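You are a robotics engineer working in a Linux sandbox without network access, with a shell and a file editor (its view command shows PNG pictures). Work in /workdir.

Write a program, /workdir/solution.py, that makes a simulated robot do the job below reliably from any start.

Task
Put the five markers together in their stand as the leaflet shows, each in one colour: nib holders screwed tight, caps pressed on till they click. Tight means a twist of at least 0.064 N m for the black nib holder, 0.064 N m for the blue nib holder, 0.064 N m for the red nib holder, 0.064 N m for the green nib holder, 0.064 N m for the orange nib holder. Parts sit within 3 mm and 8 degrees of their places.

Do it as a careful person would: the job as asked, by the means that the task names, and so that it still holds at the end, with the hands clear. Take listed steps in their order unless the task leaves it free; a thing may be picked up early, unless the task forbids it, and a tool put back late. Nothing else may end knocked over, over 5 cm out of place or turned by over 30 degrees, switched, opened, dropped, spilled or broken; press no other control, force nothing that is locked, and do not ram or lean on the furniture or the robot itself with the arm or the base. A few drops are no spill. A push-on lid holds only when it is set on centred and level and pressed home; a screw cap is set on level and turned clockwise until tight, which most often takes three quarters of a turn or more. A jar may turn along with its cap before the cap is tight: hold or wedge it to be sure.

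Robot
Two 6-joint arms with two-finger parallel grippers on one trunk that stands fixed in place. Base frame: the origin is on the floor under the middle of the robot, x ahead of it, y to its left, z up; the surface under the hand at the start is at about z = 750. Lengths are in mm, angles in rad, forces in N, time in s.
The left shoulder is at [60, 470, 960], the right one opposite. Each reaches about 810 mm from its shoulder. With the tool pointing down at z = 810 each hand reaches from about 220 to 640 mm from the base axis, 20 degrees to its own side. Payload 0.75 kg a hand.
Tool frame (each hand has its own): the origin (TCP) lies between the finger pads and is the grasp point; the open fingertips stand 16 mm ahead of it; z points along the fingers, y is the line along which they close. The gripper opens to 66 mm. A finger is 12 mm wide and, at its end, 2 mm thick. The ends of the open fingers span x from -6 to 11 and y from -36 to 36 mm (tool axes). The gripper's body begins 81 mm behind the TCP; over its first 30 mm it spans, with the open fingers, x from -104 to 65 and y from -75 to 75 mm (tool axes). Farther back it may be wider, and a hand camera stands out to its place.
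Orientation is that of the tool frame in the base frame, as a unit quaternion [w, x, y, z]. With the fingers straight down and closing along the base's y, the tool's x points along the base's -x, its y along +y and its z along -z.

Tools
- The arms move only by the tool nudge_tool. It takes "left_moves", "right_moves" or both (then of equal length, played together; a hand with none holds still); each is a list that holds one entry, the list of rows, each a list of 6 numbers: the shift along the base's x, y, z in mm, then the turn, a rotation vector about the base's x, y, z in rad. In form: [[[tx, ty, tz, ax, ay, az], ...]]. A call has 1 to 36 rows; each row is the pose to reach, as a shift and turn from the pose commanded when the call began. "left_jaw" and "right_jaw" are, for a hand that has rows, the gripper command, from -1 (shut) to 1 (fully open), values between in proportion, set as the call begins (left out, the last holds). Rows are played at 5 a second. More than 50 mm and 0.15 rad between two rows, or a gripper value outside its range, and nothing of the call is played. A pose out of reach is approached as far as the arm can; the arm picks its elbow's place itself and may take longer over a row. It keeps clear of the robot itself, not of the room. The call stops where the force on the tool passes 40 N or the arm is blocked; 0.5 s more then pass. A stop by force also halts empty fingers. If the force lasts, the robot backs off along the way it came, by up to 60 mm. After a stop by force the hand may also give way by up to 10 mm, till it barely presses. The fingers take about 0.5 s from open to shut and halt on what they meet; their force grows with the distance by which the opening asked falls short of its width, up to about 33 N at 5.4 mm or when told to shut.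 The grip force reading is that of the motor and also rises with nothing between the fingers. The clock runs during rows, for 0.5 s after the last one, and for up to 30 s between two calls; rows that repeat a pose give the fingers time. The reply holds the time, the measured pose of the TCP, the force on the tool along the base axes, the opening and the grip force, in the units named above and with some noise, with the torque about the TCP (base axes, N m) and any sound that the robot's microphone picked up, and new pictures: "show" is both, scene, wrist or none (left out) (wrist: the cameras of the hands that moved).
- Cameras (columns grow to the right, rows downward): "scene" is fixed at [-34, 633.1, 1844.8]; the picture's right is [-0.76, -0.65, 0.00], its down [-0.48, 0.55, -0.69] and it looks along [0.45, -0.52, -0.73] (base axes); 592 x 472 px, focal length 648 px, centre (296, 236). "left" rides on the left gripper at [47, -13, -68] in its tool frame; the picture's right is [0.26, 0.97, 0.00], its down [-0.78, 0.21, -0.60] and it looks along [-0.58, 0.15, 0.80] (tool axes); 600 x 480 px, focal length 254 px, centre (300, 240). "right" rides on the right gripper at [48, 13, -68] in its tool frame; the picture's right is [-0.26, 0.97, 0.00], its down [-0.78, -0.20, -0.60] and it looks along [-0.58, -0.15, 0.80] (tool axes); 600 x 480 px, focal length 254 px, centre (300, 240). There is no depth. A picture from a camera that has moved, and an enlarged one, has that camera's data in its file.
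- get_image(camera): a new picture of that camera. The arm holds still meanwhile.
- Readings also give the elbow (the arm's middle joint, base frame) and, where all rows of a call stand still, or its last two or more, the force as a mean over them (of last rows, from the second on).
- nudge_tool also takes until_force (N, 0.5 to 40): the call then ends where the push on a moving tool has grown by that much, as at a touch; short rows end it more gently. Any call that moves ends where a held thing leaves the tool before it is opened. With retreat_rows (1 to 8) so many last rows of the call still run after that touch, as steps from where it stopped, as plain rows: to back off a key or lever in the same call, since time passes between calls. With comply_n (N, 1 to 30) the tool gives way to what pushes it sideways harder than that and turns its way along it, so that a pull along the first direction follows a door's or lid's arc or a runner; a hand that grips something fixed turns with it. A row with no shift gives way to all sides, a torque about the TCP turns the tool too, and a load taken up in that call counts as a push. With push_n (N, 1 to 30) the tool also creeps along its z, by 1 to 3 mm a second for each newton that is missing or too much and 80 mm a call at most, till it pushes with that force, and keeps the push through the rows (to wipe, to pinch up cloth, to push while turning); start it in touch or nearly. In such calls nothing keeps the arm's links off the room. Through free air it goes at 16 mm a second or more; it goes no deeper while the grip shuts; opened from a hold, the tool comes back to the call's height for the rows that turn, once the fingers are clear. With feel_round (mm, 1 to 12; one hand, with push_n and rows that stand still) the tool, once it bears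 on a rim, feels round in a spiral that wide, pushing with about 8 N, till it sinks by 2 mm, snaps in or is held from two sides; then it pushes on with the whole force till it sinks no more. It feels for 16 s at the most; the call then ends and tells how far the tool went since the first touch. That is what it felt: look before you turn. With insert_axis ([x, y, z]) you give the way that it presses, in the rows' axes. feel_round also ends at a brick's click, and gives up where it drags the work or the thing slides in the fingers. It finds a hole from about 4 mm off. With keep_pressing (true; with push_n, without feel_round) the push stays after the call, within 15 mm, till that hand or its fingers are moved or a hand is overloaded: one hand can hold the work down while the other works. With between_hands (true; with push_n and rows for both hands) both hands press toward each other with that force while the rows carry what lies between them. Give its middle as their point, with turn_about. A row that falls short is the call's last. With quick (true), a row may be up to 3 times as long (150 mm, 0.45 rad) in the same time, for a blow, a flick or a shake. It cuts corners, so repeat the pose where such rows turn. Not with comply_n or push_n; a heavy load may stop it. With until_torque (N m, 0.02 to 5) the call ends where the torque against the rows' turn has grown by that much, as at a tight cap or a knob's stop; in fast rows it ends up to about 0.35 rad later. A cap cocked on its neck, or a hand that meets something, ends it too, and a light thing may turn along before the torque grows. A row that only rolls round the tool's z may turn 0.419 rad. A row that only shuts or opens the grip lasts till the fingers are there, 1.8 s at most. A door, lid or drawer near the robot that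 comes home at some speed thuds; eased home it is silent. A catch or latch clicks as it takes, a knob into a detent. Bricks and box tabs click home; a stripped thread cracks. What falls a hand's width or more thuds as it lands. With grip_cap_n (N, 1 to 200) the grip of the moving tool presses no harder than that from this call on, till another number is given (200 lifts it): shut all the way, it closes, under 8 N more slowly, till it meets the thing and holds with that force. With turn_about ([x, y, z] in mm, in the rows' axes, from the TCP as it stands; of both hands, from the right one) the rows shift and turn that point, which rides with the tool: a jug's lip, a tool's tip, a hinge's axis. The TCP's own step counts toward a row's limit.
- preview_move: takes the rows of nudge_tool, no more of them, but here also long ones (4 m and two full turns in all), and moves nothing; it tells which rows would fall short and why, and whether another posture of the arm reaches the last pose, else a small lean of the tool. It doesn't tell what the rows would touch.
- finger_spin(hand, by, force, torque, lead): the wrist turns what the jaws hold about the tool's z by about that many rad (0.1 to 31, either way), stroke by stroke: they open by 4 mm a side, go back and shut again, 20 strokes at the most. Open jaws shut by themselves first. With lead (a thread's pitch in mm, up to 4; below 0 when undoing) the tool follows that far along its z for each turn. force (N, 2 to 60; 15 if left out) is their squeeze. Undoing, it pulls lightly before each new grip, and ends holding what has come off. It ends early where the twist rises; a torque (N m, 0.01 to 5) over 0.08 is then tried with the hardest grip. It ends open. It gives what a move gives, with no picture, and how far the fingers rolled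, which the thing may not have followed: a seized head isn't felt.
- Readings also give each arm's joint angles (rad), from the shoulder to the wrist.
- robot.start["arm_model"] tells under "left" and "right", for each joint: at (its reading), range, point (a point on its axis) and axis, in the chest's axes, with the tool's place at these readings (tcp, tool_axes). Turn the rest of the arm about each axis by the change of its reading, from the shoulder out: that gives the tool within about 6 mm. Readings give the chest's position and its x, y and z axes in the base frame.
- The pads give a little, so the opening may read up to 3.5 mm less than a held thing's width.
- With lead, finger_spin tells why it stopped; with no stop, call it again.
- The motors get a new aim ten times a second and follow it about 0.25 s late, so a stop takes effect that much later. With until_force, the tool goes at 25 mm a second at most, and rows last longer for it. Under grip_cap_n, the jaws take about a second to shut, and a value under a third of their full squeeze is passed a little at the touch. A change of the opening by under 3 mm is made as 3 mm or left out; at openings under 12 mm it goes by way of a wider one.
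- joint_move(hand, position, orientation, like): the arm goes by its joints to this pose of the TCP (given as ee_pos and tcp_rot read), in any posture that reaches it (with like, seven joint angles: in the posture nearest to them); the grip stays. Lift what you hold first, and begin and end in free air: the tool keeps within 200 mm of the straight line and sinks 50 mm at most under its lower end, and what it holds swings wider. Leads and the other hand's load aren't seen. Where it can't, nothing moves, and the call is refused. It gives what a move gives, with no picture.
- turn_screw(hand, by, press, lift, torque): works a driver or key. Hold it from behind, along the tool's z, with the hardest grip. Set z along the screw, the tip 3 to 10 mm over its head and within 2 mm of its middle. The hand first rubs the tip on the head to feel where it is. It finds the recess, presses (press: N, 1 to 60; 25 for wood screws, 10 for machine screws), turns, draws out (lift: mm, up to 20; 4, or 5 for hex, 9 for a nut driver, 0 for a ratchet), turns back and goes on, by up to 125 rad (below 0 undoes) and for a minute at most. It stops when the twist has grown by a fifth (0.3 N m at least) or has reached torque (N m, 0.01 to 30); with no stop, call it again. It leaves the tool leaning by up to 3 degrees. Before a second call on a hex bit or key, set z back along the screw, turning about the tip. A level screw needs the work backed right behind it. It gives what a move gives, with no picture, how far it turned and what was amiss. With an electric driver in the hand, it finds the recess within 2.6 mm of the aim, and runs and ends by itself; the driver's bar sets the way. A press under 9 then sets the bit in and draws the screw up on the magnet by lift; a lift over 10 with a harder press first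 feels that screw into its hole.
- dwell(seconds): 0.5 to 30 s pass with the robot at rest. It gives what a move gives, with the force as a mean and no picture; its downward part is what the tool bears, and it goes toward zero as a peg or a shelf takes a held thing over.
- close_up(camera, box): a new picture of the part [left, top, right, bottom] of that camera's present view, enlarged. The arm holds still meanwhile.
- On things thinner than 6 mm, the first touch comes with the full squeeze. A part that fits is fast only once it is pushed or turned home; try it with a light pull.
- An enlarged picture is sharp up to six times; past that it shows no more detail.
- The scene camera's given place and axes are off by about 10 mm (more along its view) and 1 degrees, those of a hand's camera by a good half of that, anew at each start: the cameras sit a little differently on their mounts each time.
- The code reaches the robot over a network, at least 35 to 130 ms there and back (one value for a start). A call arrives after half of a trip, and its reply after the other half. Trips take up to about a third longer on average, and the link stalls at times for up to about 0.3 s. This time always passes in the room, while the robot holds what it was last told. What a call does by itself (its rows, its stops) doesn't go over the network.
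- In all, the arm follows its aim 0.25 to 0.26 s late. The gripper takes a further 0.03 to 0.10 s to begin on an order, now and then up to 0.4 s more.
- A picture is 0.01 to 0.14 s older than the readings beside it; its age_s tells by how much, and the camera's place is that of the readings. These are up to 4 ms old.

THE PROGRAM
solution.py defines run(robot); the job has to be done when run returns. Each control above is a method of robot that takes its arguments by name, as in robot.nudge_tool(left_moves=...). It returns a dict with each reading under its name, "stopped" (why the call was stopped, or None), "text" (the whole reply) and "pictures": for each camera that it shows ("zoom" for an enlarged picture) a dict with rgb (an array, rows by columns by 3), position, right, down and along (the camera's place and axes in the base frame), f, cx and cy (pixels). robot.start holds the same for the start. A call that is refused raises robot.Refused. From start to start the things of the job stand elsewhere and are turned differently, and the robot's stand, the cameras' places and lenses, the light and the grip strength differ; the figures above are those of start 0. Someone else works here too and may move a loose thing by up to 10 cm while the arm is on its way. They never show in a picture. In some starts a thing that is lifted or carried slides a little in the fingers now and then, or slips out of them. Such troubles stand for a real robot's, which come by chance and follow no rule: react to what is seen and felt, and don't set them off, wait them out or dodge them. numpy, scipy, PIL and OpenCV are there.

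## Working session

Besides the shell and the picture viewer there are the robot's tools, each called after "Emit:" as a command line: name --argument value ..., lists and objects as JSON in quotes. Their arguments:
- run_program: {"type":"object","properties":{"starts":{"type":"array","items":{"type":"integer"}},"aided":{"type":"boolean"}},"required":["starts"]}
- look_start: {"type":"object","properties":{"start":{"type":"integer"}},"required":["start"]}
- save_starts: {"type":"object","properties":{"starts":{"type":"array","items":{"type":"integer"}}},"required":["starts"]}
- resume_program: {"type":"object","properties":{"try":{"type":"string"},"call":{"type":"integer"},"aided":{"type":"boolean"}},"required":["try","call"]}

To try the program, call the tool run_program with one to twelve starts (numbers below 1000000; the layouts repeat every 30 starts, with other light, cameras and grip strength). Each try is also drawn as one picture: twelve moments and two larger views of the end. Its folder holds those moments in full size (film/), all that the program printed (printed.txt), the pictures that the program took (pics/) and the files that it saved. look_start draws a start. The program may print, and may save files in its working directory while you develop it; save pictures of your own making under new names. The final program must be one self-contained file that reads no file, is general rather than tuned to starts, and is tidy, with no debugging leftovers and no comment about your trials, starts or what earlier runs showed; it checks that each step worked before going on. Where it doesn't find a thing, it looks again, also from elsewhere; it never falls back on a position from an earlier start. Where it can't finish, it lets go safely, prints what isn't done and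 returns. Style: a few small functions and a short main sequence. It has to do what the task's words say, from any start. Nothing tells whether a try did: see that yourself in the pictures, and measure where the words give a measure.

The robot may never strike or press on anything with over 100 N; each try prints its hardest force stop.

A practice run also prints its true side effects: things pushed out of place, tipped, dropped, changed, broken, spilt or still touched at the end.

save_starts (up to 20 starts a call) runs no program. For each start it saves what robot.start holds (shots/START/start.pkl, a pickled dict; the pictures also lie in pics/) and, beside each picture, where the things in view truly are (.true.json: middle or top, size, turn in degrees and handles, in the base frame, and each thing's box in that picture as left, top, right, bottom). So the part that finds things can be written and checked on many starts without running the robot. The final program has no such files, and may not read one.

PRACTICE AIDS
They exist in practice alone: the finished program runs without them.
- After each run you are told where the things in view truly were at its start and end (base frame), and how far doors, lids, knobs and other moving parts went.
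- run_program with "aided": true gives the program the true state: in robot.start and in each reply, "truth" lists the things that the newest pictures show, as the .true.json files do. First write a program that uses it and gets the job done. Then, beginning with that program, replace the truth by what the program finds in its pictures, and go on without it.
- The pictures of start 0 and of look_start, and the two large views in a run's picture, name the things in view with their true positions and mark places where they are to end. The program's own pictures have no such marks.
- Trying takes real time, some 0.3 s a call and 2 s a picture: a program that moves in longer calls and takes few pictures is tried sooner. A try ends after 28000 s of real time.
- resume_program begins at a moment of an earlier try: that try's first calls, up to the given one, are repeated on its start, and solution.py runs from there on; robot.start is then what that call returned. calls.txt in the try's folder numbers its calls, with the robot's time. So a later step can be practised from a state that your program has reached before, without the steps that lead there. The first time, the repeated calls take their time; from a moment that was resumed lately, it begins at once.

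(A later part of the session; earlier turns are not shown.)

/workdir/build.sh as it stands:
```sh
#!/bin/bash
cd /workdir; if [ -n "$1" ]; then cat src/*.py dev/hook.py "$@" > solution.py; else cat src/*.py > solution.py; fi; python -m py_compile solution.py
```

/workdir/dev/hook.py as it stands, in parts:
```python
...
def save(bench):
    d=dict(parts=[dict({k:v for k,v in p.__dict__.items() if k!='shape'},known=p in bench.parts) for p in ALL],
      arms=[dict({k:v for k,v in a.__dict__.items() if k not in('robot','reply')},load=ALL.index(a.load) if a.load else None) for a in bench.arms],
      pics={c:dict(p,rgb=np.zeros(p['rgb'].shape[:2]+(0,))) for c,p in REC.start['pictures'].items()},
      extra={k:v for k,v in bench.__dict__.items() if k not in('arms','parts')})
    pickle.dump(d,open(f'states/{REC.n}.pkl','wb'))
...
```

View /workdir/tmp/m.png

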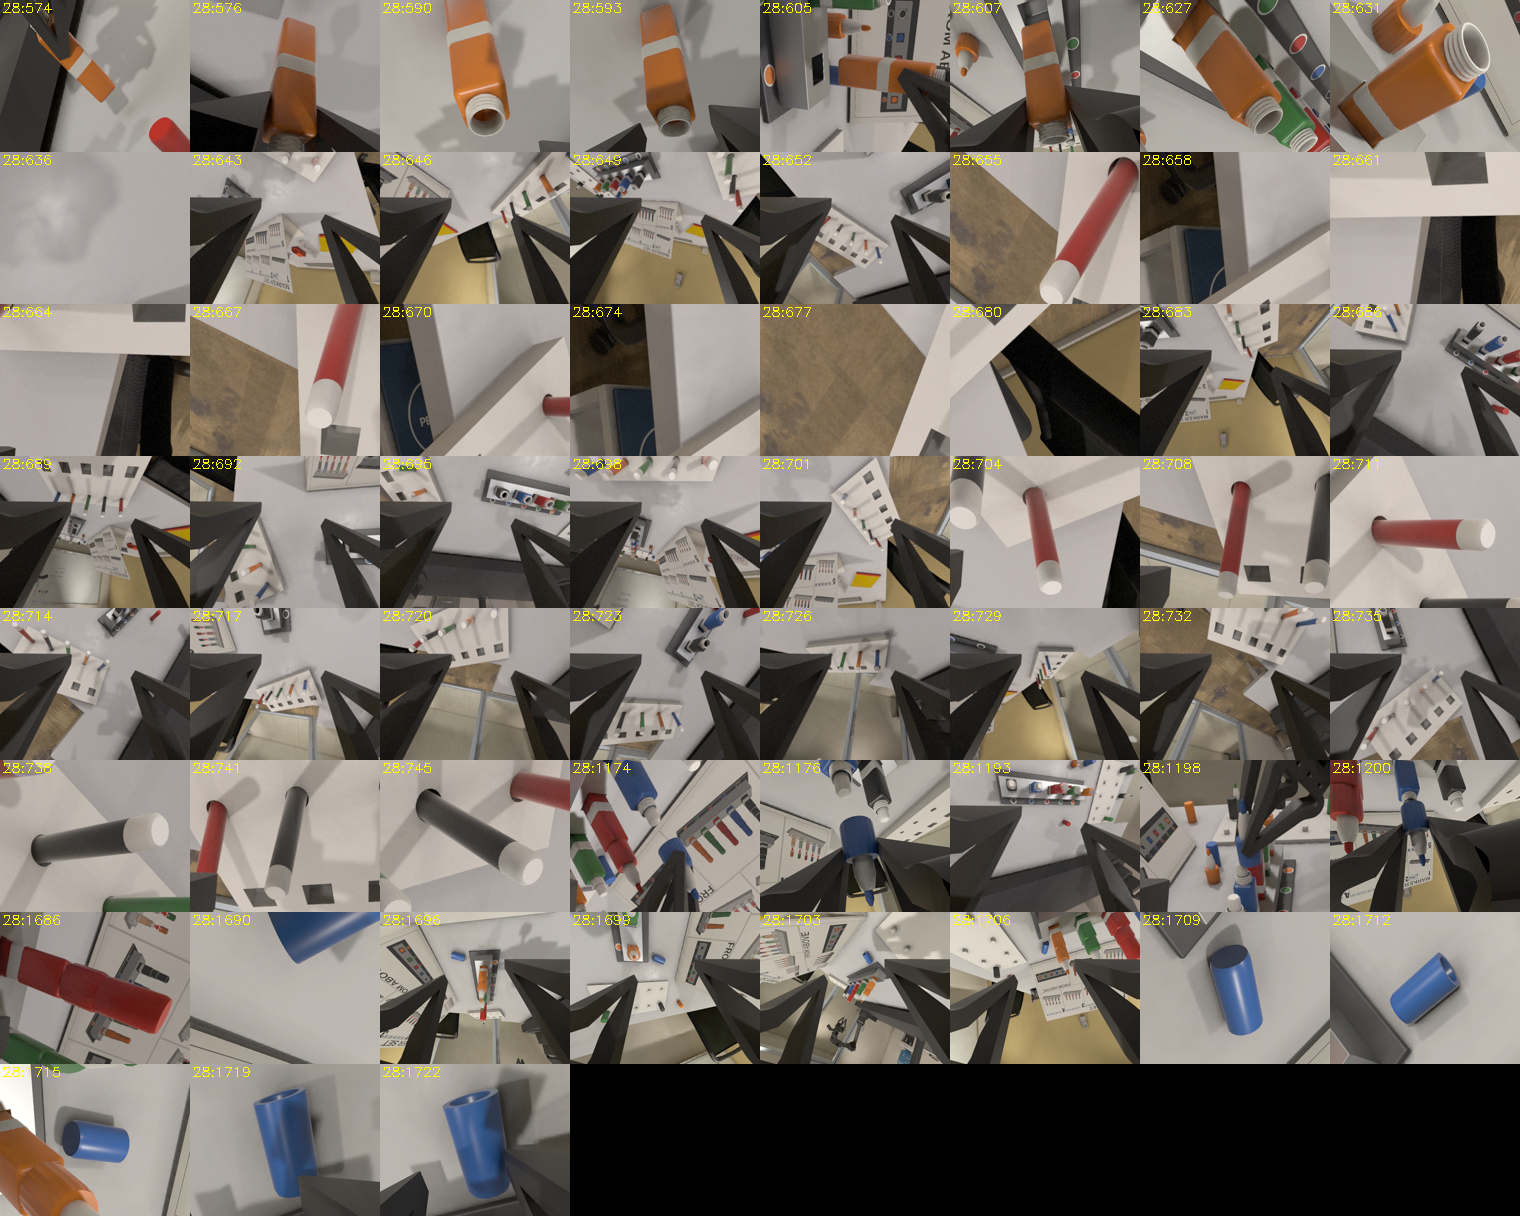

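```bash
cd /workdir && python - <<'EOF'
from PIL import Image
import numpy as np,glob
F=sorted(glob.glob('runs/029_start28/film/*'))
a=[np.array(Image.open(F[i]).convert('RGB').crop((200,70,400,230)).resize((500,400),Image.BICUBIC)) for i in (3,5,6)]
b=[np.array(Image.open(glob.glob(f'runs/029_start28/pics/{i}_*.png')[0]).convert('RGB').resize((500,400))) for i in (463,499,534,505,540,643)]
Image.fromarray(np.vstack([np.hstack(a),np.hstack(b[:3]),np.hstack(b[3:])])).save('tmp/m.png')
EOF
sed -n 396,500p runs/029_start28/calls.txt | awk '{printf "%s:%.1f%s ",$1,$2-p,substr($4,1,1);p=$2}'
```

```text
396:782.8d 397:0.1c 398:1.2n 399:0.8n 400:0.8n 401:0.8n 402:0.9n 403:0.7n 404:1.0n 405:0.8n 406:1.1d 407:1.8n 408:1.1d 409:2.5n 410:1.1d 411:0.1g 412:3.9n 413:1.1d 414:0.1g 415:4.5n 416:1.1d 417:0.1g 418:3.2n 419:1.2d 420:0.0g 421:3.1n 422:1.1d 423:0.1c 424:4.3n 425:1.1d 426:0.1c 427:5.9n 428:1.1d 429:0.2c 430:8.0n 431:1.1d 432:0.1c 433:1.6n 434:1.2d 435:0.1c 436:1.4n 437:0.9n 438:0.8n 439:0.9n 440:0.8n 441:0.8n 442:0.8n 443:0.8n 444:1.1d 445:1.8n 446:1.1d 447:4.3n 448:1.1d 449:0.1g 450:4.7n 451:1.1d 452:0.1g 453:3.8n 454:1.2d 455:0.0g 456:5.1n 457:1.2d 458:0.1g 459:5.6n 460:1.1d 461:0.1c 462:5.7n 463:1.1d 464:0.1c 465:5.3n 466:1.1d 467:0.2c 468:5.1n 469:4.4n 470:1.1d 471:0.1c 472:1.7n 473:1.1d 474:0.1c 475:1.3n 476:0.8n 477:0.8n 478:0.8n 479:0.8n 480:0.9n 481:1.1d 482:2.0n 483:1.1d 484:3.5n 485:1.1d 486:0.1g 487:5.1n 488:1.1d 489:0.1g 490:4.5n 491:1.1d 492:0.1g 493:6.1n 494:1.1d 495:0.1g 496:2.6n 497:1.1d 498:0.1c 499:4.7n 500:1.1d 
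```

View /workdir/tmp/m.png

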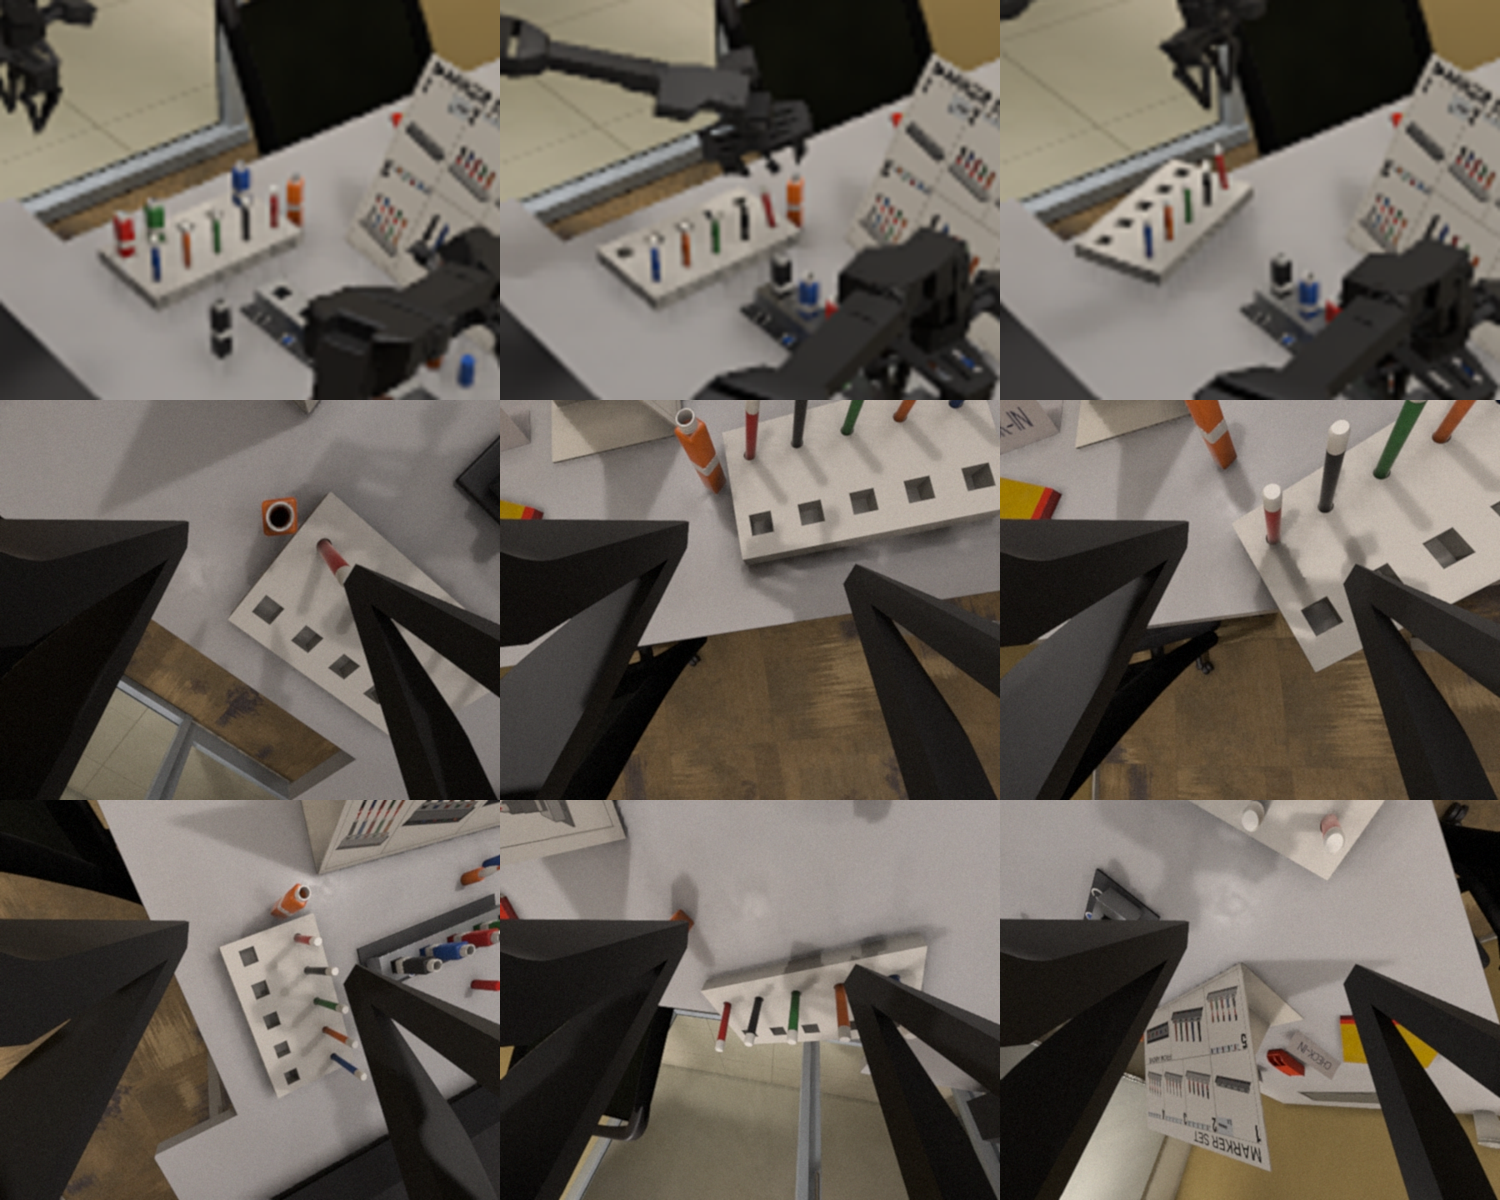

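Emit:
save_starts --starts '[20,21,22,23,24,25,26,27,28,29]'

```text
shots/20: start.pkl, pics/000_scene.true.json, pics/000_right.true.json, pics/000_left.true.json
shots/21: start.pkl, pics/000_scene.true.json, pics/000_right.true.json, pics/000_left.true.json
shots/22: start.pkl, pics/000_scene.true.json, pics/000_right.true.json, pics/000_left.true.json
shots/23: start.pkl, pics/000_scene.true.json, pics/000_right.true.json, pics/000_left.true.json
shots/24: start.pkl, pics/000_scene.true.json, pics/000_right.true.json, pics/000_left.true.json
shots/25: start.pkl, pics/000_scene.true.json, pics/000_right.true.json, pics/000_left.true.json
shots/26: start.pkl, pics/000_scene.true.json, pics/000_right.true.json, pics/000_left.true.json
shots/27: start.pkl, pics/000_scene.true.json, pics/000_right.true.json, pics/000_left.true.json
shots/28: start.pkl, pics/000_scene.true.json, pics/000_right.true.json, pics/000_left.true.json
shots/29: start.pkl, pics/000_scene.true.json, pics/000_right.true.json, pics/000_left.true.json
```

```bash
cd /workdir && cat dev/plan.py dev/rand.py dev/full.py; ./build.sh dev/full.py
```

```text
exec(open('/workdir/dev/off.py').read())
OUT=[]
def simulate(b,verbose=2.5):
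    "the whole job with ideal hands: only the choices"
    OUT.clear()
    def next_step(b,p):
        if not b.in_stand(p):
            a,h=choose_grasp(b,p);c1=awkwardness(b,a,p,p.pose,(p.pose@h)[None])[0];xy=np.int32(p.middle[:2]);L='' if p.upright else 'L'
            h=h@shift(-shortening(p,p.pose,p.pose@h)*Z);a.load,a.grip=p,inv(h)
            try: P,fin=choose_stop(b,a)
            finally: a.load=None
            c2=awkwardness(b,a,p,P,(P@h)[None])[0];top=apply(h,PINCH)[0,2]>GRIP_HEIGHT[p.kind]+15
            if max(c1,c2)>verbose or not fin and verbose<3 or p.aside or top: OUT.append(f"{p.colour[:3]}-{p.kind[:3]}{xy.tolist()}{L} {a.name[0]}{'T' if top else ''} {c1:.1f}>{c2:.1f}{'' if fin else 'ASIDE' if p.aside else 'R' if P[2,2]>.5 else 'RL'}")
            p.pose=b.socket(p,HOME) if fin else P;p.aside=False
        else:
            if p.kind=='nib holder' and verbose<3: choose_stroke(b,p)
            p.done=True
    w=work_on
    def wo(b,p,aside=False):
        w(b,p,aside)
        if p.aside or not aside and not p.done: OUT.append(f"FAIL {p}{np.int32(p.middle[:2]).tolist()}{'' if p.upright else 'L'}")
    globals().update(next_step=next_step,work_on=wo);assemble(b,b.all);globals().update(work_on=w)
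    return all(p.done for p in b.all)
if __name__=='__main__':
    for r in sys.argv[1:]:
        t=time.time();ok=simulate(state(r));print(r,ok,round(time.time()-t),'; '.join(OUT))
exec(open('/workdir/dev/plan.py').read().split("if __name__")[0])
LB,RP=[],[]
for s in range(20):
    for n,t in truth0(s).items():
        k=n.split(' ',1)[-1];c=np.array(t['centre'])-origin(s)
        if k in SHAPES and (t['tilt']>20 or c[2]-SHAPES[k].length/2<2.5): (LB if k=='barrel' else RP).append((c[0],c[1],t['tilt']>20))
def layout(seed):
    r=np.random.default_rng(seed);b=state('022_start3');x0=r.choice([515,565],p=[.85,.15]);y0=r.choice([-100,-50,0,0,0,50,100])
    for a in b.arms: a.errors=np.zeros(15);a.errors[6:9]=TABLE_MIDDLE-(x0,y0,750)+r.normal(0,5,3)*(1,1,.4)
    used=[]
    for p in b.all:
        if p.pose[2,3]<2.6 and p.kind!='cartridge' or not p.upright:
            while 1:
                L=LB if p.kind=='barrel' else RP;x,y,ly=L[r.integers(len(L))];xy=np.array([x,y])+r.normal(0,5,2)
                if min(norm(xy-a.shoulder[:2]) for a in b.arms)<742 and all(norm(xy-u)>52 for u in used): break
            used.append(xy)
            p.pose=shift((*xy,0))@turn(Z,r.uniform(-.5,.5))@(shift(p.shape.radius*Z)@turn(X,-np.pi/2)@shift(-p.shape.length/2*Z) if ly else np.eye(4))
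    return b,x0,y0
if __name__=='__main__':
  for seed in range(int(sys.argv[1]),int(sys.argv[2])):
    b,x0,y0=layout(seed);ok=simulate(b,5);print(seed,x0,y0,ok,'; '.join(dict.fromkeys(OUT)),flush=True)
```

Emit:
run_program --starts '[28,58,26,27,50,51,52,53,54,55]'

```text
start 28: the program ran to its end; ended at 2947 s after 1620 calls; force stops 0; side effects: none; picture: runs/031_start28/film.png
truly, at the start (base frame, mm): black barrel middle [398.0, 98.0, 794.0], turned -89.0 degrees; black ink cartridge middle [562.0, 260.0, 800.0], turned -90.0 degrees; blue barrel middle [614.0, 340.0, 799.0], turned -90.0 degrees; blue ink cartridge middle [406.0, 260.0, 800.0], turned -90.0 degrees; red barrel middle [406.0, 340.0, 799.0], turned -90.0 degrees; red ink cartridge middle [614.0, 260.0, 800.0], turned -90.0 degrees; green barrel middle [458.0, 340.0, 799.0], turned -90.0 degrees; green ink cartridge middle [510.0, 260.0, 800.0], turned -90.0 degrees; orange barrel middle [660.0, 269.0, 794.0], turned -47.0 degrees; orange ink cartridge middle [458.0, 260.0, 800.0], turned -90.0 degrees; black nib holder middle [517.0, -407.0, 777.0], turned 60.0 degrees; black marker cap middle [614.0, -340.0, 777.0], turned -90.0 degrees; blue nib holder middle [663.0, -287.0, 777.0], turned 60.0 degrees; blue marker cap middle [614.0, -148.0, 769.0], turned -177.0 degrees; red nib holder middle [379.0, -418.0, 777.0], turned -18.0 degrees; red marker cap middle [398.0, -89.0, 769.0], turned 1.0 degrees
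truly, at the end (base frame, mm): black barrel middle [515.0, 116.0, 804.0], turned -180.0 degrees; black ink cartridge middle [514.0, 116.0, 815.0], turned -100.0 degrees; blue barrel middle [515.0, 58.0, 804.0], turned 180.0 degrees; blue ink cartridge middle [515.0, 59.0, 815.0], turned 146.0 degrees; red barrel middle [515.0, 0.0, 804.0], turned -180.0 degrees; green barrel middle [515.0, -58.0, 804.0], turned -90.0 degrees; green ink cartridge middle [514.0, -58.0, 815.0], turned -34.0 degrees; orange barrel middle [515.0, -116.0, 804.0], turned -180.0 degrees; orange ink cartridge middle [515.0, -116.0, 815.0], turned 79.0 degrees; black nib holder middle [515.0, 116.0, 868.0], turned 149.0 degrees; black marker cap middle [515.0, 116.0, 884.0], turned 72.0 degrees; blue nib holder middle [515.0, 58.0, 868.0], turned 104.0 degrees; blue marker cap middle [515.0, 58.0, 884.0], turned 63.0 degrees; red nib holder middle [515.0, 0.0, 868.0], turned -44.0 degrees; red marker cap middle [515.0, 0.0, 884.0], turned 32.0 degrees; green nib holder middle [515.0, -58.0, 868.0], turned -142.0 degrees
All five markers are assembled.

start 58: the program ran to its end; ended at 2767 s after 1575 calls; force stops 0; side effects: none; picture: runs/031_start58/film.png
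truly, at the start (base frame, mm): black barrel middle [398.0, 98.0, 794.0], turned -89.0 degrees; black ink cartridge middle [562.0, 260.0, 800.0], turned -90.0 degrees; blue barrel middle [614.0, 340.0, 799.0], turned -90.0 degrees; blue ink cartridge middle [406.0, 260.0, 800.0], turned -90.0 degrees; red barrel middle [406.0, 340.0, 799.0], turned -90.0 degrees; red ink cartridge middle [614.0, 260.0, 800.0], turned -90.0 degrees; green barrel middle [458.0, 340.0, 799.0], turned -90.0 degrees; green ink cartridge middle [510.0, 260.0, 800.0], turned -90.0 degrees; orange barrel middle [660.0, 269.0, 794.0], turned -47.0 degrees; orange ink cartridge middle [458.0, 260.0, 800.0], turned -90.0 degrees; black marker cap middle [614.0, -340.0, 777.0], turned -90.0 degrees; blue nib holder middle [663.0, -287.0, 777.0], turned 60.0 degrees; blue marker cap middle [614.0, -148.0, 769.0], turned -177.0 degrees; red nib holder middle [379.0, -418.0, 777.0], turned -18.0 degrees; red marker cap middle [398.0, -89.0, 769.0], turned 1.0 degrees; green nib holder middle [618.0, -407.0, 777.0], turned -167.0 degrees
truly, at the end (base frame, mm): black barrel middle [515.0, 116.0, 804.0], turned -90.0 degrees; black ink cartridge middle [515.0, 116.0, 815.0], turned -97.0 degrees; blue barrel middle [515.0, 58.0, 804.0], turned -180.0 degrees; blue ink cartridge middle [515.0, 58.0, 815.0], turned 147.0 degrees; red barrel middle [515.0, 0.0, 804.0], turned 180.0 degrees; green barrel middle [515.0, -58.0, 804.0], turned -90.0 degrees; green ink cartridge middle [515.0, -58.0, 815.0], turned -33.0 degrees; orange barrel middle [515.0, -116.0, 804.0], turned 180.0 degrees; orange ink cartridge middle [515.0, -116.0, 815.0], turned -129.0 degrees; black nib holder middle [515.0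, 116.0, 868.0], turned 156.0 degrees; black marker cap middle [515.0, 116.0, 884.0], turned 70.0 degrees; blue nib holder middle [515.0, 58.0, 868.0], turned 111.0 degrees; blue marker cap middle [515.0, 58.0, 884.0], turned -179.0 degrees; red nib holder middle [515.0, 0.0, 868.0], turned -59.0 degrees; red marker cap middle [515.0, 0.0, 884.0], turned 33.0 degrees; green nib holder middle [515.0, -58.0, 868.0], turned -141.0 degrees
All five markers are assembled.

start 26: the program ran to its end; ended at 3306 s after 1771 calls; force stops 0; side effects: none; picture: runs/031_start26/film.png
truly, at the start (base frame, mm): black barrel middle [446.0, 172.0, 794.0], turned 92.0 degrees; black ink cartridge middle [612.0, 260.0, 800.0], turned -90.0 degrees; blue barrel middle [664.0, 340.0, 799.0], turned -90.0 degrees; blue ink cartridge middle [456.0, 260.0, 800.0], turned -90.0 degrees; red barrel middle [456.0, 340.0, 799.0], turned -90.0 degrees; red ink cartridge middle [664.0, 260.0, 800.0], turned -90.0 degrees; green barrel middle [508.0, 340.0, 799.0], turned -90.0 degrees; green ink cartridge middle [560.0, 260.0, 800.0], turned -90.0 degrees; orange barrel middle [729.0, 293.0, 794.0], turned -14.0 degrees; orange ink cartridge middle [508.0, 260.0, 800.0], turned -90.0 degrees; black nib holder middle [438.0, -46.0, 777.0], turned 122.0 degrees; black marker cap middle [673.0, -338.0, 777.0], turned -92.0 degrees; blue nib holder middle [684.0, -298.0, 785.0], turned -159.0 degrees; blue marker cap middle [422.0, -402.0, 769.0], turned -93.0 degrees; red nib holder middle [547.0, -225.0, 785.0], turned 94.0 degrees; red marker cap middle [484.0, -197.0, 760.0], turned 3.0 degrees
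truly, at the end (base frame, mm): black barrel middle [565.0, 116.0, 804.0], turned 90.0 degrees; blue barrel middle [565.0, 58.0, 804.0], turned -90.0 degrees; red barrel middle [565.0, 0.0, 804.0], turned 1.0 degrees; green barrel middle [565.0, -58.0, 804.0], turned -90.0 degrees; orange barrel middle [565.0, -116.0, 804.0], turned 90.0 degrees; black nib holder middle [565.0, 116.0, 868.0], turned 102.0 degrees; black marker cap middle [565.0, 116.0, 884.0], turned -58.0 degrees; blue nib holder middle [565.0, 58.0, 868.0], turned 162.0 degrees; blue marker cap middle [565.0, 58.0, 884.0], turned 19.0 degrees; red nib holder middle [565.0, 0.0, 868.0], turned 77.0 degrees; red marker cap middle [565.0, 0.0, 884.0], turned -17.0 degrees; green nib holder middle [565.0, -58.0, 868.0], turned 28.0 degrees; green marker cap middle [565.0, -58.0, 884.0], turned -172.0 degrees; orange nib holder middle [565.0, -116.0, 868.0], turned 122.0 degrees; orange marker cap middle [565.0, -116.0, 884.0], turned 131.0 degrees; barrel rack middle [559.0, 300.0, 762.0], turned -90.0 degrees
All five markers are assembled.

start 27: the program ran to its end; ended at 2771 s after 1496 calls; force stops 0; side effects: none; picture: runs/031_start27/film.png
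truly, at the start (base frame, mm): black barrel middle [625.0, 509.0, 794.0], turned 89.0 degrees; black ink cartridge middle [562.0, 360.0, 800.0], turned -90.0 degrees; blue barrel middle [614.0, 440.0, 799.0], turned -90.0 degrees; blue ink cartridge middle [406.0, 360.0, 800.0], turned -90.0 degrees; red barrel middle [406.0, 440.0, 799.0], turned -90.0 degrees; red ink cartridge middle [614.0, 360.0, 800.0], turned -90.0 degrees; green barrel middle [458.0, 440.0, 799.0], turned -90.0 degrees; green ink cartridge middle [510.0, 360.0, 800.0], turned -90.0 degrees; orange barrel middle [409.0, 130.0, 794.0], turned 10.0 degrees; orange ink cartridge middle [458.0, 360.0, 800.0], turned -90.0 degrees; black nib holder middle [608.0, 15.0, 777.0], turned 30.0 degrees; black marker cap middle [614.0, -240.0, 777.0], turned -90.0 degrees; blue marker cap middle [427.0, -137.0, 777.0], turned -93.0 degrees; red nib holder middle [499.0, -97.0, 777.0], turned -126.0 degrees; red marker cap middle [399.0, -72.0, 769.0], turned -14.0 degrees; green nib holder middle [441.0, -196.0, 785.0], turned -115.0 degrees
truly, at the end (base frame, mm): black barrel middle [515.0, 216.0, 804.0], turned 0.0 degrees; black ink cartridge middle [515.0, 216.0, 815.0], turned -104.0 degrees; blue barrel middle [515.0, 158.0, 804.0], turned -180.0 degrees; red barrel middle [515.0, 100.0, 804.0], turned -90.0 degrees; red ink cartridge middle [515.0, 101.0, 815.0], turned -11.0 degrees; green barrel middle [515.0, 42.0, 804.0], turned 0.0 degrees; orange barrel middle [515.0, -16.0, 804.0], turned 0.0 degrees; black marker cap middle [515.0, 216.0, 884.0], turned 21.0 degrees; blue nib holder middle [515.0, 158.0, 868.0], turned 71.0 degrees; blue marker cap middle [515.0, 158.0, 884.0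], turned -38.0 degrees; red nib holder middle [515.0, 100.0, 868.0], turned -60.0 degrees; red marker cap middle [515.0, 100.0, 884.0], turned -11.0 degrees; green nib holder middle [515.0, 42.0, 868.0], turned 164.0 degrees; green marker cap middle [515.0, 42.0, 884.0], turned -156.0 degrees; orange nib holder middle [515.0, -16.0, 868.0], turned 8.0 degrees; orange marker cap middle [515.0, -16.0, 884.0], turned -57.0 degrees
All five markers are assembled.

start 50: the program ran to its end; ended at 2725 s after 1473 calls; force stops 0; side effects: none; picture: runs/031_start50/film.png
truly, at the start (base frame, mm): black barrel middle [775.0, 373.0, 794.0], turned 65.0 degrees; black ink cartridge middle [562.0, 260.0, 800.0], turned -90.0 degrees; blue barrel middle [614.0, 340.0, 799.0], turned -90.0 degrees; blue ink cartridge middle [406.0, 260.0, 800.0], turned -90.0 degrees; red barrel middle [406.0, 340.0, 799.0], turned -90.0 degrees; red ink cartridge middle [614.0, 260.0, 800.0], turned -90.0 degrees; green barrel middle [458.0, 340.0, 799.0], turned -90.0 degrees; green ink cartridge middle [510.0, 260.0, 800.0], turned -90.0 degrees; orange barrel middle [391.0, 20.0, 794.0], turned 61.0 degrees; orange ink cartridge middle [458.0, 260.0, 800.0], turned -90.0 degrees; black nib holder middle [626.0, -105.0, 777.0], turned 1.0 degrees; black marker cap middle [614.0, -340.0, 777.0], turned -90.0 degrees; blue nib holder middle [543.0, -393.0, 777.0], turned -22.0 degrees; blue marker cap middle [733.0, -254.0, 769.0], turned 69.0 degrees; red marker cap middle [394.0, -407.0, 769.0], turned -169.0 degrees; green nib holder middle [711.0, -300.0, 777.0], turned -149.0 degrees
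truly, at the end (base frame, mm): black barrel middle [515.0, 116.0, 804.0], turned 90.0 degrees; black ink cartridge middle [514.0, 116.0, 815.0], turned -89.0 degrees; blue barrel middle [515.0, 58.0, 804.0], turned -90.0 degrees; red barrel middle [515.0, 0.0, 804.0], turned -180.0 degrees; red ink cartridge middle [514.0, 0.0, 815.0], turned -56.0 degrees; green barrel middle [514.0, -58.0, 804.0], turned -180.0 degrees; green ink cartridge middle [514.0, -58.0, 815.0], turned -34.0 degrees; orange barrel middle [515.0, -116.0, 804.0], turned 90.0 degrees; orange ink cartridge middle [515.0, -116.0, 815.0], turned -124.0 degrees; black nib holder middle [515.0, 116.0, 868.0], turned 69.0 degrees; black marker cap middle [515.0, 116.0, 884.0], turned -24.0 degrees; red marker cap middle [515.0, 0.0, 884.0], turned 165.0 degrees; green nib holder middle [514.0, -58.0, 868.0], turned -72.0 degrees; green marker cap middle [514.0, -58.0, 884.0], turned -133.0 degrees; orange nib holder middle [515.0, -116.0, 868.0], turned 152.0 degrees; orange marker cap middle [515.0, -116.0, 884.0], turned 38.0 degrees
All five markers are assembled.

start 51: the program ran to its end; ended at 2722 s after 1475 calls; force stops 0; side effects: none; picture: runs/031_start51/film.png
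truly, at the start (base frame, mm): black barrel middle [433.0, 69.0, 794.0], turned 0.0 degrees; black ink cartridge middle [549.0, 252.0, 800.0], turned -97.0 degrees; blue barrel middle [611.0, 325.0, 799.0], turned -97.0 degrees; blue ink cartridge middle [394.0, 271.0, 800.0], turned -97.0 degrees; red barrel middle [404.0, 350.0, 799.0], turned -97.0 degrees; red ink cartridge middle [601.0, 246.0, 800.0], turned -97.0 degrees; green barrel middle [456.0, 344.0, 799.0], turned -97.0 degrees; green ink cartridge middle [498.0, 258.0, 800.0], turned -97.0 degrees; orange barrel middle [714.0, 345.0, 794.0], turned -167.0 degrees; orange ink cartridge middle [446.0, 265.0, 800.0], turned -97.0 degrees; black nib holder middle [766.0, -245.0, 777.0], turned 56.0 degrees; black marker cap middle [614.0, -340.0, 777.0], turned -90.0 degrees; blue nib holder middle [671.0, -313.0, 777.0], turned 42.0 degrees; blue marker cap middle [520.0, -394.0, 760.0], turned -1.0 degrees; red nib holder middle [716.0, -255.0, 777.0], turned -160.0 degrees; red marker cap middle [400.0, -204.0, 760.0], turned -3.0 degrees
truly, at the end (base frame, mm): black barrel middle [515.0, 116.0, 804.0], turned -90.0 degrees; black ink cartridge middle [515.0, 116.0, 815.0], turned -101.0 degrees; blue barrel middle [515.0, 58.0, 804.0], turned 180.0 degrees; red barrel middle [515.0, 0.0, 804.0], turned -90.0 degrees; red ink cartridge middle [515.0, 0.0, 815.0], turned -79.0 degrees; green barrel middle [515.0, -58.0, 804.0], turned -90.0 degrees; orange barrel middle [515.0, -116.0, 804.0], turned 90.0 degrees; black nib holder middle [515.0, 116.0, 868.0], turned 156.0 degrees; black marker cap middle [515.0, 116.0, 884.0], turned 64.0 degrees; blue nib holder middle [515.0, 58.0, 868.0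], turned 113.0 degrees; blue marker cap middle [515.0, 58.0, 884.0], turned 102.0 degrees; red nib holder middle [515.0, 0.0, 868.0], turned -139.0 degrees; red marker cap middle [515.0, 0.0, 884.0], turned -107.0 degrees; green nib holder middle [515.0, -58.0, 868.0], turned -113.0 degrees; green marker cap middle [515.0, -58.0, 884.0], turned 38.0 degrees; orange nib holder middle [515.0, -116.0, 868.0], turned -105.0 degrees
All five markers are assembled.

start 52: the program ran to its end; ended at 2847 s after 1548 calls; force stops 0; side effects: none; picture: runs/031_start52/film.png
truly, at the start (base frame, mm): black barrel middle [389.0, -86.0, 794.0], turned -58.0 degrees; black ink cartridge middle [562.0, 160.0, 800.0], turned -90.0 degrees; blue barrel middle [614.0, 240.0, 799.0], turned -90.0 degrees; blue ink cartridge middle [406.0, 160.0, 800.0], turned -90.0 degrees; red barrel middle [406.0, 240.0, 799.0], turned -90.0 degrees; red ink cartridge middle [614.0, 160.0, 800.0], turned -90.0 degrees; green barrel middle [458.0, 240.0, 799.0], turned -90.0 degrees; green ink cartridge middle [510.0, 160.0, 800.0], turned -90.0 degrees; orange barrel middle [544.0, 88.0, 794.0], turned -168.0 degrees; orange ink cartridge middle [458.0, 160.0, 800.0], turned -90.0 degrees; black nib holder middle [410.0, -513.0, 777.0], turned -143.0 degrees; black marker cap middle [634.0, -436.0, 777.0], turned -89.0 degrees; blue nib holder middle [455.0, -330.0, 785.0], turned 80.0 degrees; blue marker cap middle [471.0, -516.0, 769.0], turned 10.0 degrees; red nib holder middle [621.0, -222.0, 777.0], turned 158.0 degrees; green nib holder middle [413.0, -131.0, 777.0], turned 161.0 degrees
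truly, at the end (base frame, mm): black barrel middle [515.0, 16.0, 804.0], turned 0.0 degrees; black ink cartridge middle [514.0, 16.0, 815.0], turned -81.0 degrees; blue barrel middle [515.0, -42.0, 804.0], turned 90.0 degrees; blue ink cartridge middle [514.0, -42.0, 815.0], turned -156.0 degrees; red barrel middle [515.0, -100.0, 804.0], turned -90.0 degrees; red ink cartridge middle [515.0, -101.0, 815.0], turned -33.0 degrees; green barrel middle [515.0, -158.0, 804.0], turned -90.0 degrees; green ink cartridge middle [514.0, -158.0, 815.0], turned -146.0 degrees; orange barrel middle [515.0, -216.0, 804.0], turned 90.0 degrees; orange ink cartridge middle [515.0, -216.0, 815.0], turned -56.0 degrees; black nib holder middle [515.0, 16.0, 868.0], turned 152.0 degrees; black marker cap middle [515.0, 16.0, 884.0], turned -79.0 degrees; blue nib holder middle [515.0, -42.0, 868.0], turned -20.0 degrees; blue marker cap middle [515.0, -42.0, 884.0], turned -20.0 degrees; red nib holder middle [515.0, -100.0, 868.0], turned 154.0 degrees; red marker cap middle [515.0, -100.0, 884.0], turned 90.0 degrees
All five markers are assembled.

start 53: the program ran to its end; ended at 2896 s after 1635 calls; force stops 0; side effects: none; picture: runs/031_start53/film.png
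truly, at the start (base frame, mm): black barrel middle [600.0, 423.0, 794.0], turned 111.0 degrees; black ink cartridge middle [612.0, 260.0, 800.0], turned -90.0 degrees; blue barrel middle [664.0, 340.0, 799.0], turned -90.0 degrees; blue ink cartridge middle [456.0, 260.0, 800.0], turned -90.0 degrees; red barrel middle [456.0, 340.0, 799.0], turned -90.0 degrees; red ink cartridge middle [664.0, 260.0, 800.0], turned -90.0 degrees; green barrel middle [508.0, 340.0, 799.0], turned -90.0 degrees; green ink cartridge middle [560.0, 260.0, 800.0], turned -90.0 degrees; orange barrel middle [442.0, 126.0, 794.0], turned 113.0 degrees; orange ink cartridge middle [508.0, 260.0, 800.0], turned -90.0 degrees; black nib holder middle [460.0, -45.0, 777.0], turned 126.0 degrees; black marker cap middle [664.0, -340.0, 777.0], turned -90.0 degrees; blue nib holder middle [648.0, -291.0, 785.0], turned 42.0 degrees; blue marker cap middle [471.0, -408.0, 769.0], turned 145.0 degrees; red nib holder middle [445.0, -139.0, 777.0], turned 0.0 degrees; red marker cap middle [486.0, -139.0, 769.0], turned 110.0 degrees
truly, at the end (base frame, mm): black barrel middle [565.0, 116.0, 804.0], turned -180.0 degrees; blue barrel middle [565.0, 58.0, 804.0], turned -90.0 degrees; red barrel middle [565.0, 0.0, 804.0], turned 0.0 degrees; green barrel middle [565.0, -58.0, 804.0], turned 180.0 degrees; orange barrel middle [565.0, -116.0, 804.0], turned -90.0 degrees; black nib holder middle [565.0, 116.0, 868.0], turned 108.0 degrees; black marker cap middle [565.0, 116.0, 884.0], turned 42.0 degrees; blue nib holder middle [565.0, 58.0, 868.0], turned -108.0 degrees; blue marker cap middle [565.0, 58.0, 884.0], turned -47.0 degrees; red nib holder middle [565.0, 0.0, 868.0], turned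 69.0 degrees; red marker cap middle [565.0, 0.0, 884.0], turned 143.0 degrees; green nib holder middle [565.0, -58.0, 868.0], turned -61.0 degrees; green marker cap middle [565.0, -58.0, 884.0], turned 36.0 degrees; orange nib holder middle [565.0, -116.0, 868.0], turned -174.0 degrees; orange marker cap middle [565.0, -116.0, 884.0], turned 15.0 degrees; barrel rack middle [561.0, 300.0, 762.0], turned -90.0 degrees
All five markers are assembled.

start 54: the program ran to its end; ended at 2745 s after 1510 calls; force stops 0; side effects: none; picture: runs/031_start54/film.png
truly, at the start (base frame, mm): black barrel middle [393.0, -35.0, 794.0], turned 68.0 degrees; black ink cartridge middle [563.0, 170.0, 800.0], turned -89.0 degrees; blue barrel middle [614.0, 250.0, 799.0], turned -89.0 degrees; blue ink cartridge middle [407.0, 168.0, 800.0], turned -89.0 degrees; red barrel middle [406.0, 248.0, 799.0], turned -89.0 degrees; red ink cartridge middle [615.0, 170.0, 800.0], turned -89.0 degrees; green barrel middle [458.0, 248.0, 799.0], turned -89.0 degrees; green ink cartridge middle [511.0, 169.0, 800.0], turned -89.0 degrees; orange barrel middle [390.0, 23.0, 794.0], turned -28.0 degrees; orange ink cartridge middle [459.0, 168.0, 800.0], turned -89.0 degrees; black nib holder middle [763.0, -429.0, 777.0], turned 114.0 degrees; black marker cap middle [614.0, -440.0, 777.0], turned -90.0 degrees; blue nib holder middle [391.0, -94.0, 777.0], turned -170.0 degrees; blue marker cap middle [402.0, -265.0, 769.0], turned -36.0 degrees; red nib holder middle [718.0, -392.0, 777.0], turned 174.0 degrees; red marker cap middle [761.0, -372.0, 769.0], turned 175.0 degrees
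truly, at the end (base frame, mm): black ink cartridge middle [515.0, 16.0, 815.0], turned -78.0 degrees; blue barrel middle [515.0, -42.0, 804.0], turned -90.0 degrees; red barrel middle [515.0, -100.0, 804.0], turned 90.0 degrees; red ink cartridge middle [514.0, -100.0, 815.0], turned -34.0 degrees; green barrel middle [515.0, -158.0, 804.0], turned -90.0 degrees; green ink cartridge middle [515.0, -158.0, 815.0], turned -147.0 degrees; orange barrel middle [514.0, -216.0, 804.0], turned 0.0 degrees; black marker cap middle [515.0, 16.0, 884.0], turned 15.0 degrees; blue nib holder middle [515.0, -42.0, 868.0], turned -154.0 degrees; blue marker cap middle [515.0, -42.0, 884.0], turned 39.0 degrees; red nib holder middle [515.0, -100.0, 868.0], turned -108.0 degrees; red marker cap middle [515.0, -100.0, 884.0], turned 151.0 degrees; green nib holder middle [515.0, -158.0, 868.0], turned 145.0 degrees; green marker cap middle [515.0, -158.0, 884.0], turned 85.0 degrees; orange nib holder middle [514.0, -216.0, 868.0], turned -109.0 degrees; orange marker cap middle [514.0, -216.0, 884.0], turned 166.0 degrees
All five markers are assembled.

start 55: the program ran to its end; ended at 2756 s after 1521 calls; force stops 0; side effects: none; picture: runs/031_start55/film.png
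truly, at the start (base frame, mm): black barrel middle [469.0, 369.0, 794.0], turned 82.0 degrees; black ink cartridge middle [553.0, 204.0, 800.0], turned -97.0 degrees; blue barrel middle [614.0, 277.0, 799.0], turned -97.0 degrees; blue ink cartridge middle [398.0, 222.0, 800.0], turned -97.0 degrees; red barrel middle [407.0, 302.0, 799.0], turned -97.0 degrees; red ink cartridge middle [604.0, 197.0, 800.0], turned -97.0 degrees; green barrel middle [459.0, 295.0, 799.0], turned -97.0 degrees; green ink cartridge middle [501.0, 210.0, 800.0], turned -97.0 degrees; orange barrel middle [603.0, 52.0, 794.0], turned 137.0 degrees; orange ink cartridge middle [449.0, 216.0, 800.0], turned -97.0 degrees; black nib holder middle [447.0, -502.0, 761.0], turned -148.0 degrees; blue nib holder middle [639.0, -163.0, 777.0], turned 35.0 degrees; blue marker cap middle [564.0, -244.0, 769.0], turned 3.0 degrees; red nib holder middle [391.0, -457.0, 777.0], turned -13.0 degrees; red marker cap middle [375.0, -136.0, 769.0], turned -55.0 degrees; green nib holder middle [764.0, -367.0, 777.0], turned -179.0 degrees
truly, at the end (base frame, mm): black barrel middle [515.0, 66.0, 804.0], turned 90.0 degrees; black ink cartridge middle [515.0, 66.0, 815.0], turned -86.0 degrees; blue barrel middle [515.0, 8.0, 804.0], turned -90.0 degrees; red barrel middle [515.0, -50.0, 804.0], turned 90.0 degrees; red ink cartridge middle [515.0, -50.0, 815.0], turned -50.0 degrees; green barrel middle [515.0, -108.0, 804.0], turned -90.0 degrees; green ink cartridge middle [515.0, -109.0, 815.0], turned -36.0 degrees; orange barrel middle [515.0, -166.0, 804.0], turned 90.0 degrees; black nib holder middle [515.0, 66.0, 868.0], turned -124.0 degrees; black marker cap middle [515.0, 66.0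, 884.0], turned -15.0 degrees; blue nib holder middle [515.0, 8.0, 868.0], turned -23.0 degrees; blue marker cap middle [515.0, 8.0, 884.0], turned -6.0 degrees; red nib holder middle [515.0, -50.0, 868.0], turned -34.0 degrees; red marker cap middle [515.0, -50.0, 884.0], turned -109.0 degrees; green nib holder middle [515.0, -108.0, 868.0], turned 175.0 degrees; green marker cap middle [515.0, -108.0, 884.0], turned 60.0 degrees
All five markers are assembled.
```

```bash
cd /workdir && ./build.sh; ./sm 031 120; ./lg 031_start28 | grep -a -A14 "== orange barrel" | grep -av "#" | cut -c1-170; ./lg 031_start58 | grep -a -A14 "== orange barrel" | grep -av "#" | cut -c1-170
```

```text
#### 031_start26
[273] == green barrel 
[335] lower 4 [5.2 1.6 13.1] [-0.2 -1.1 1.1] ! BLOCKED [1.1 3.1 15. ]
[335] ! TROUBLE it did not go in
[345] ! stand [-0.4 0.6 0. 0. 0. -0. ]
[1378] == red cap 
[1427] ! TROUBLE it is not in its place
[1430] ! search red cap
[1434] ! stand [-0.7 -0. 0. 0. 0. 0.2]
[1440] ! found [-0.8 0.3 113.6]
[1575] == black cap 
[1609] ! TROUBLE it is not where it was
[1612] ! search black cap
[1648] ! found [-167.4 44.7 -0.8]
[1771] == END t 3306 wall 3940 cpu 153
#### 031_start27
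[144] == black nib holder 
[176] ! aside False [-226.2 240. 0. ]
[1496] == END t 2771 wall 3230 cpu 131
#### 031_start28
[819] == blue nib holder 
[851] lower 4 [3.6 3.2 7.8] [0.5 -1.7 0.5] ! BLOCKED [7.6 9.2 11.5]
[851] ! TROUBLE it did not go in
[859] ! stand [-0.4 0.5 0. 0. 0. 0. ]
[1343] == blue cap 
[1347] ! TROUBLE it is not where it was
[1350] ! search blue cap
[1371] ! found [98. -148.5 9.3] axis[-0.9 0.3 0. ]
[1620] == END t 2947 wall 3495 cpu 177
#### 031_start50
[1473] == END t 2725 wall 3189 cpu 91
#### 031_start51
[349] == orange barrel 
[369] ! slid True [0.9 -3.3 6.1 -1.2 1. 0.2]
[1475] == END t 2722 wall 3219 cpu 104
#### 031_start52
[355] == black barrel 
[387] lower 5 [2.2 -0.6 2. ] [0.4 -0.9 -0.8] ! BLOCKED [6.3 -9.7 10.5]
[387] ! TROUBLE it did not go in
[397] ! stand [0.2 0.2 0. 0. 0. -0. ]
[1548] == END t 2847 wall 3271 cpu 120
#### 031_start53
[1344] == blue cap 
[1379] ! TROUBLE it is not where it was
[1382] ! search blue cap
[1417] ! found [-281.6 77.9 0.2]
[1635] == END t 2896 wall 3320 cpu 93
#### 031_start54
[156] == orange nib holder 
[191] ! aside False [-180.8 -240. 0. ]
[1510] == END t 2745 wall 3269 cpu 161
#### 031_start55
[1521] == END t 2756 wall 3222 cpu 131
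#### 031_start58
[289] == black barrel 
[322] lower 6 [1.5 -2.3 2.1] [-1. -0.1 0.4] ! BLOCKED [6.2 -1.7 17.1]
[322] ! TROUBLE it did not go in
[331] ! stand [-0. -0. 0. 0. 0. 0.]
[1575] == END t 2767 wall 3233 cpu 93
[357] == orange barrel t 711 wall 936 cpu 117
[357] grasp left tilt 40 at 65.0 q [-0.2 1. 1. -0.7 0.6 1.1] cost [3.7] [144.9 269.2 -1.3]
[370] lower 5 [-1.5 1.1 -0.5] [0.1 0.7 -0.1] 
[372] stop RELAY [-190.5 -0.7 0. ] q [-0.8 0.9 1.3 -0.9 0.9 1.8] cost [0.5] open 21.3
[384] lower 5 [-0.7 1.5 -0.1] [0.7 0.5 0.4] 
[387] grasp right tilt 30 at 66.0 q [0.9 1.1 0.9 0.5 1.3 -1.9] cost [0.6] [-190.5 -0.7 0. ]
[359] == orange barrel t 657 wall 747 cpu 39
[359] grasp left tilt 40 at 65.0 q [-0.2 1. 1. -0.7 0.6 1.1] cost [3.4] [145.3 269. -0.7]
[371] lower 5 [-0.5 0.1 -0.7] [0.1 0.2 -0.2] 
[373] stop RELAY [-190.4 -0.2 0. ] q [-0.8 0.9 1.3 -0.9 0.9 1.8] cost [0.5] open 21.0
[385] lower 5 [0.8 0.1 0.4] [0.2 0. 0.2] 
[388] grasp right tilt 30 at 66.0 q [0.9 1.1 0.8 0.5 1.3 -1.9] cost [0.6] [-190.4 -0.2 0. ]
```

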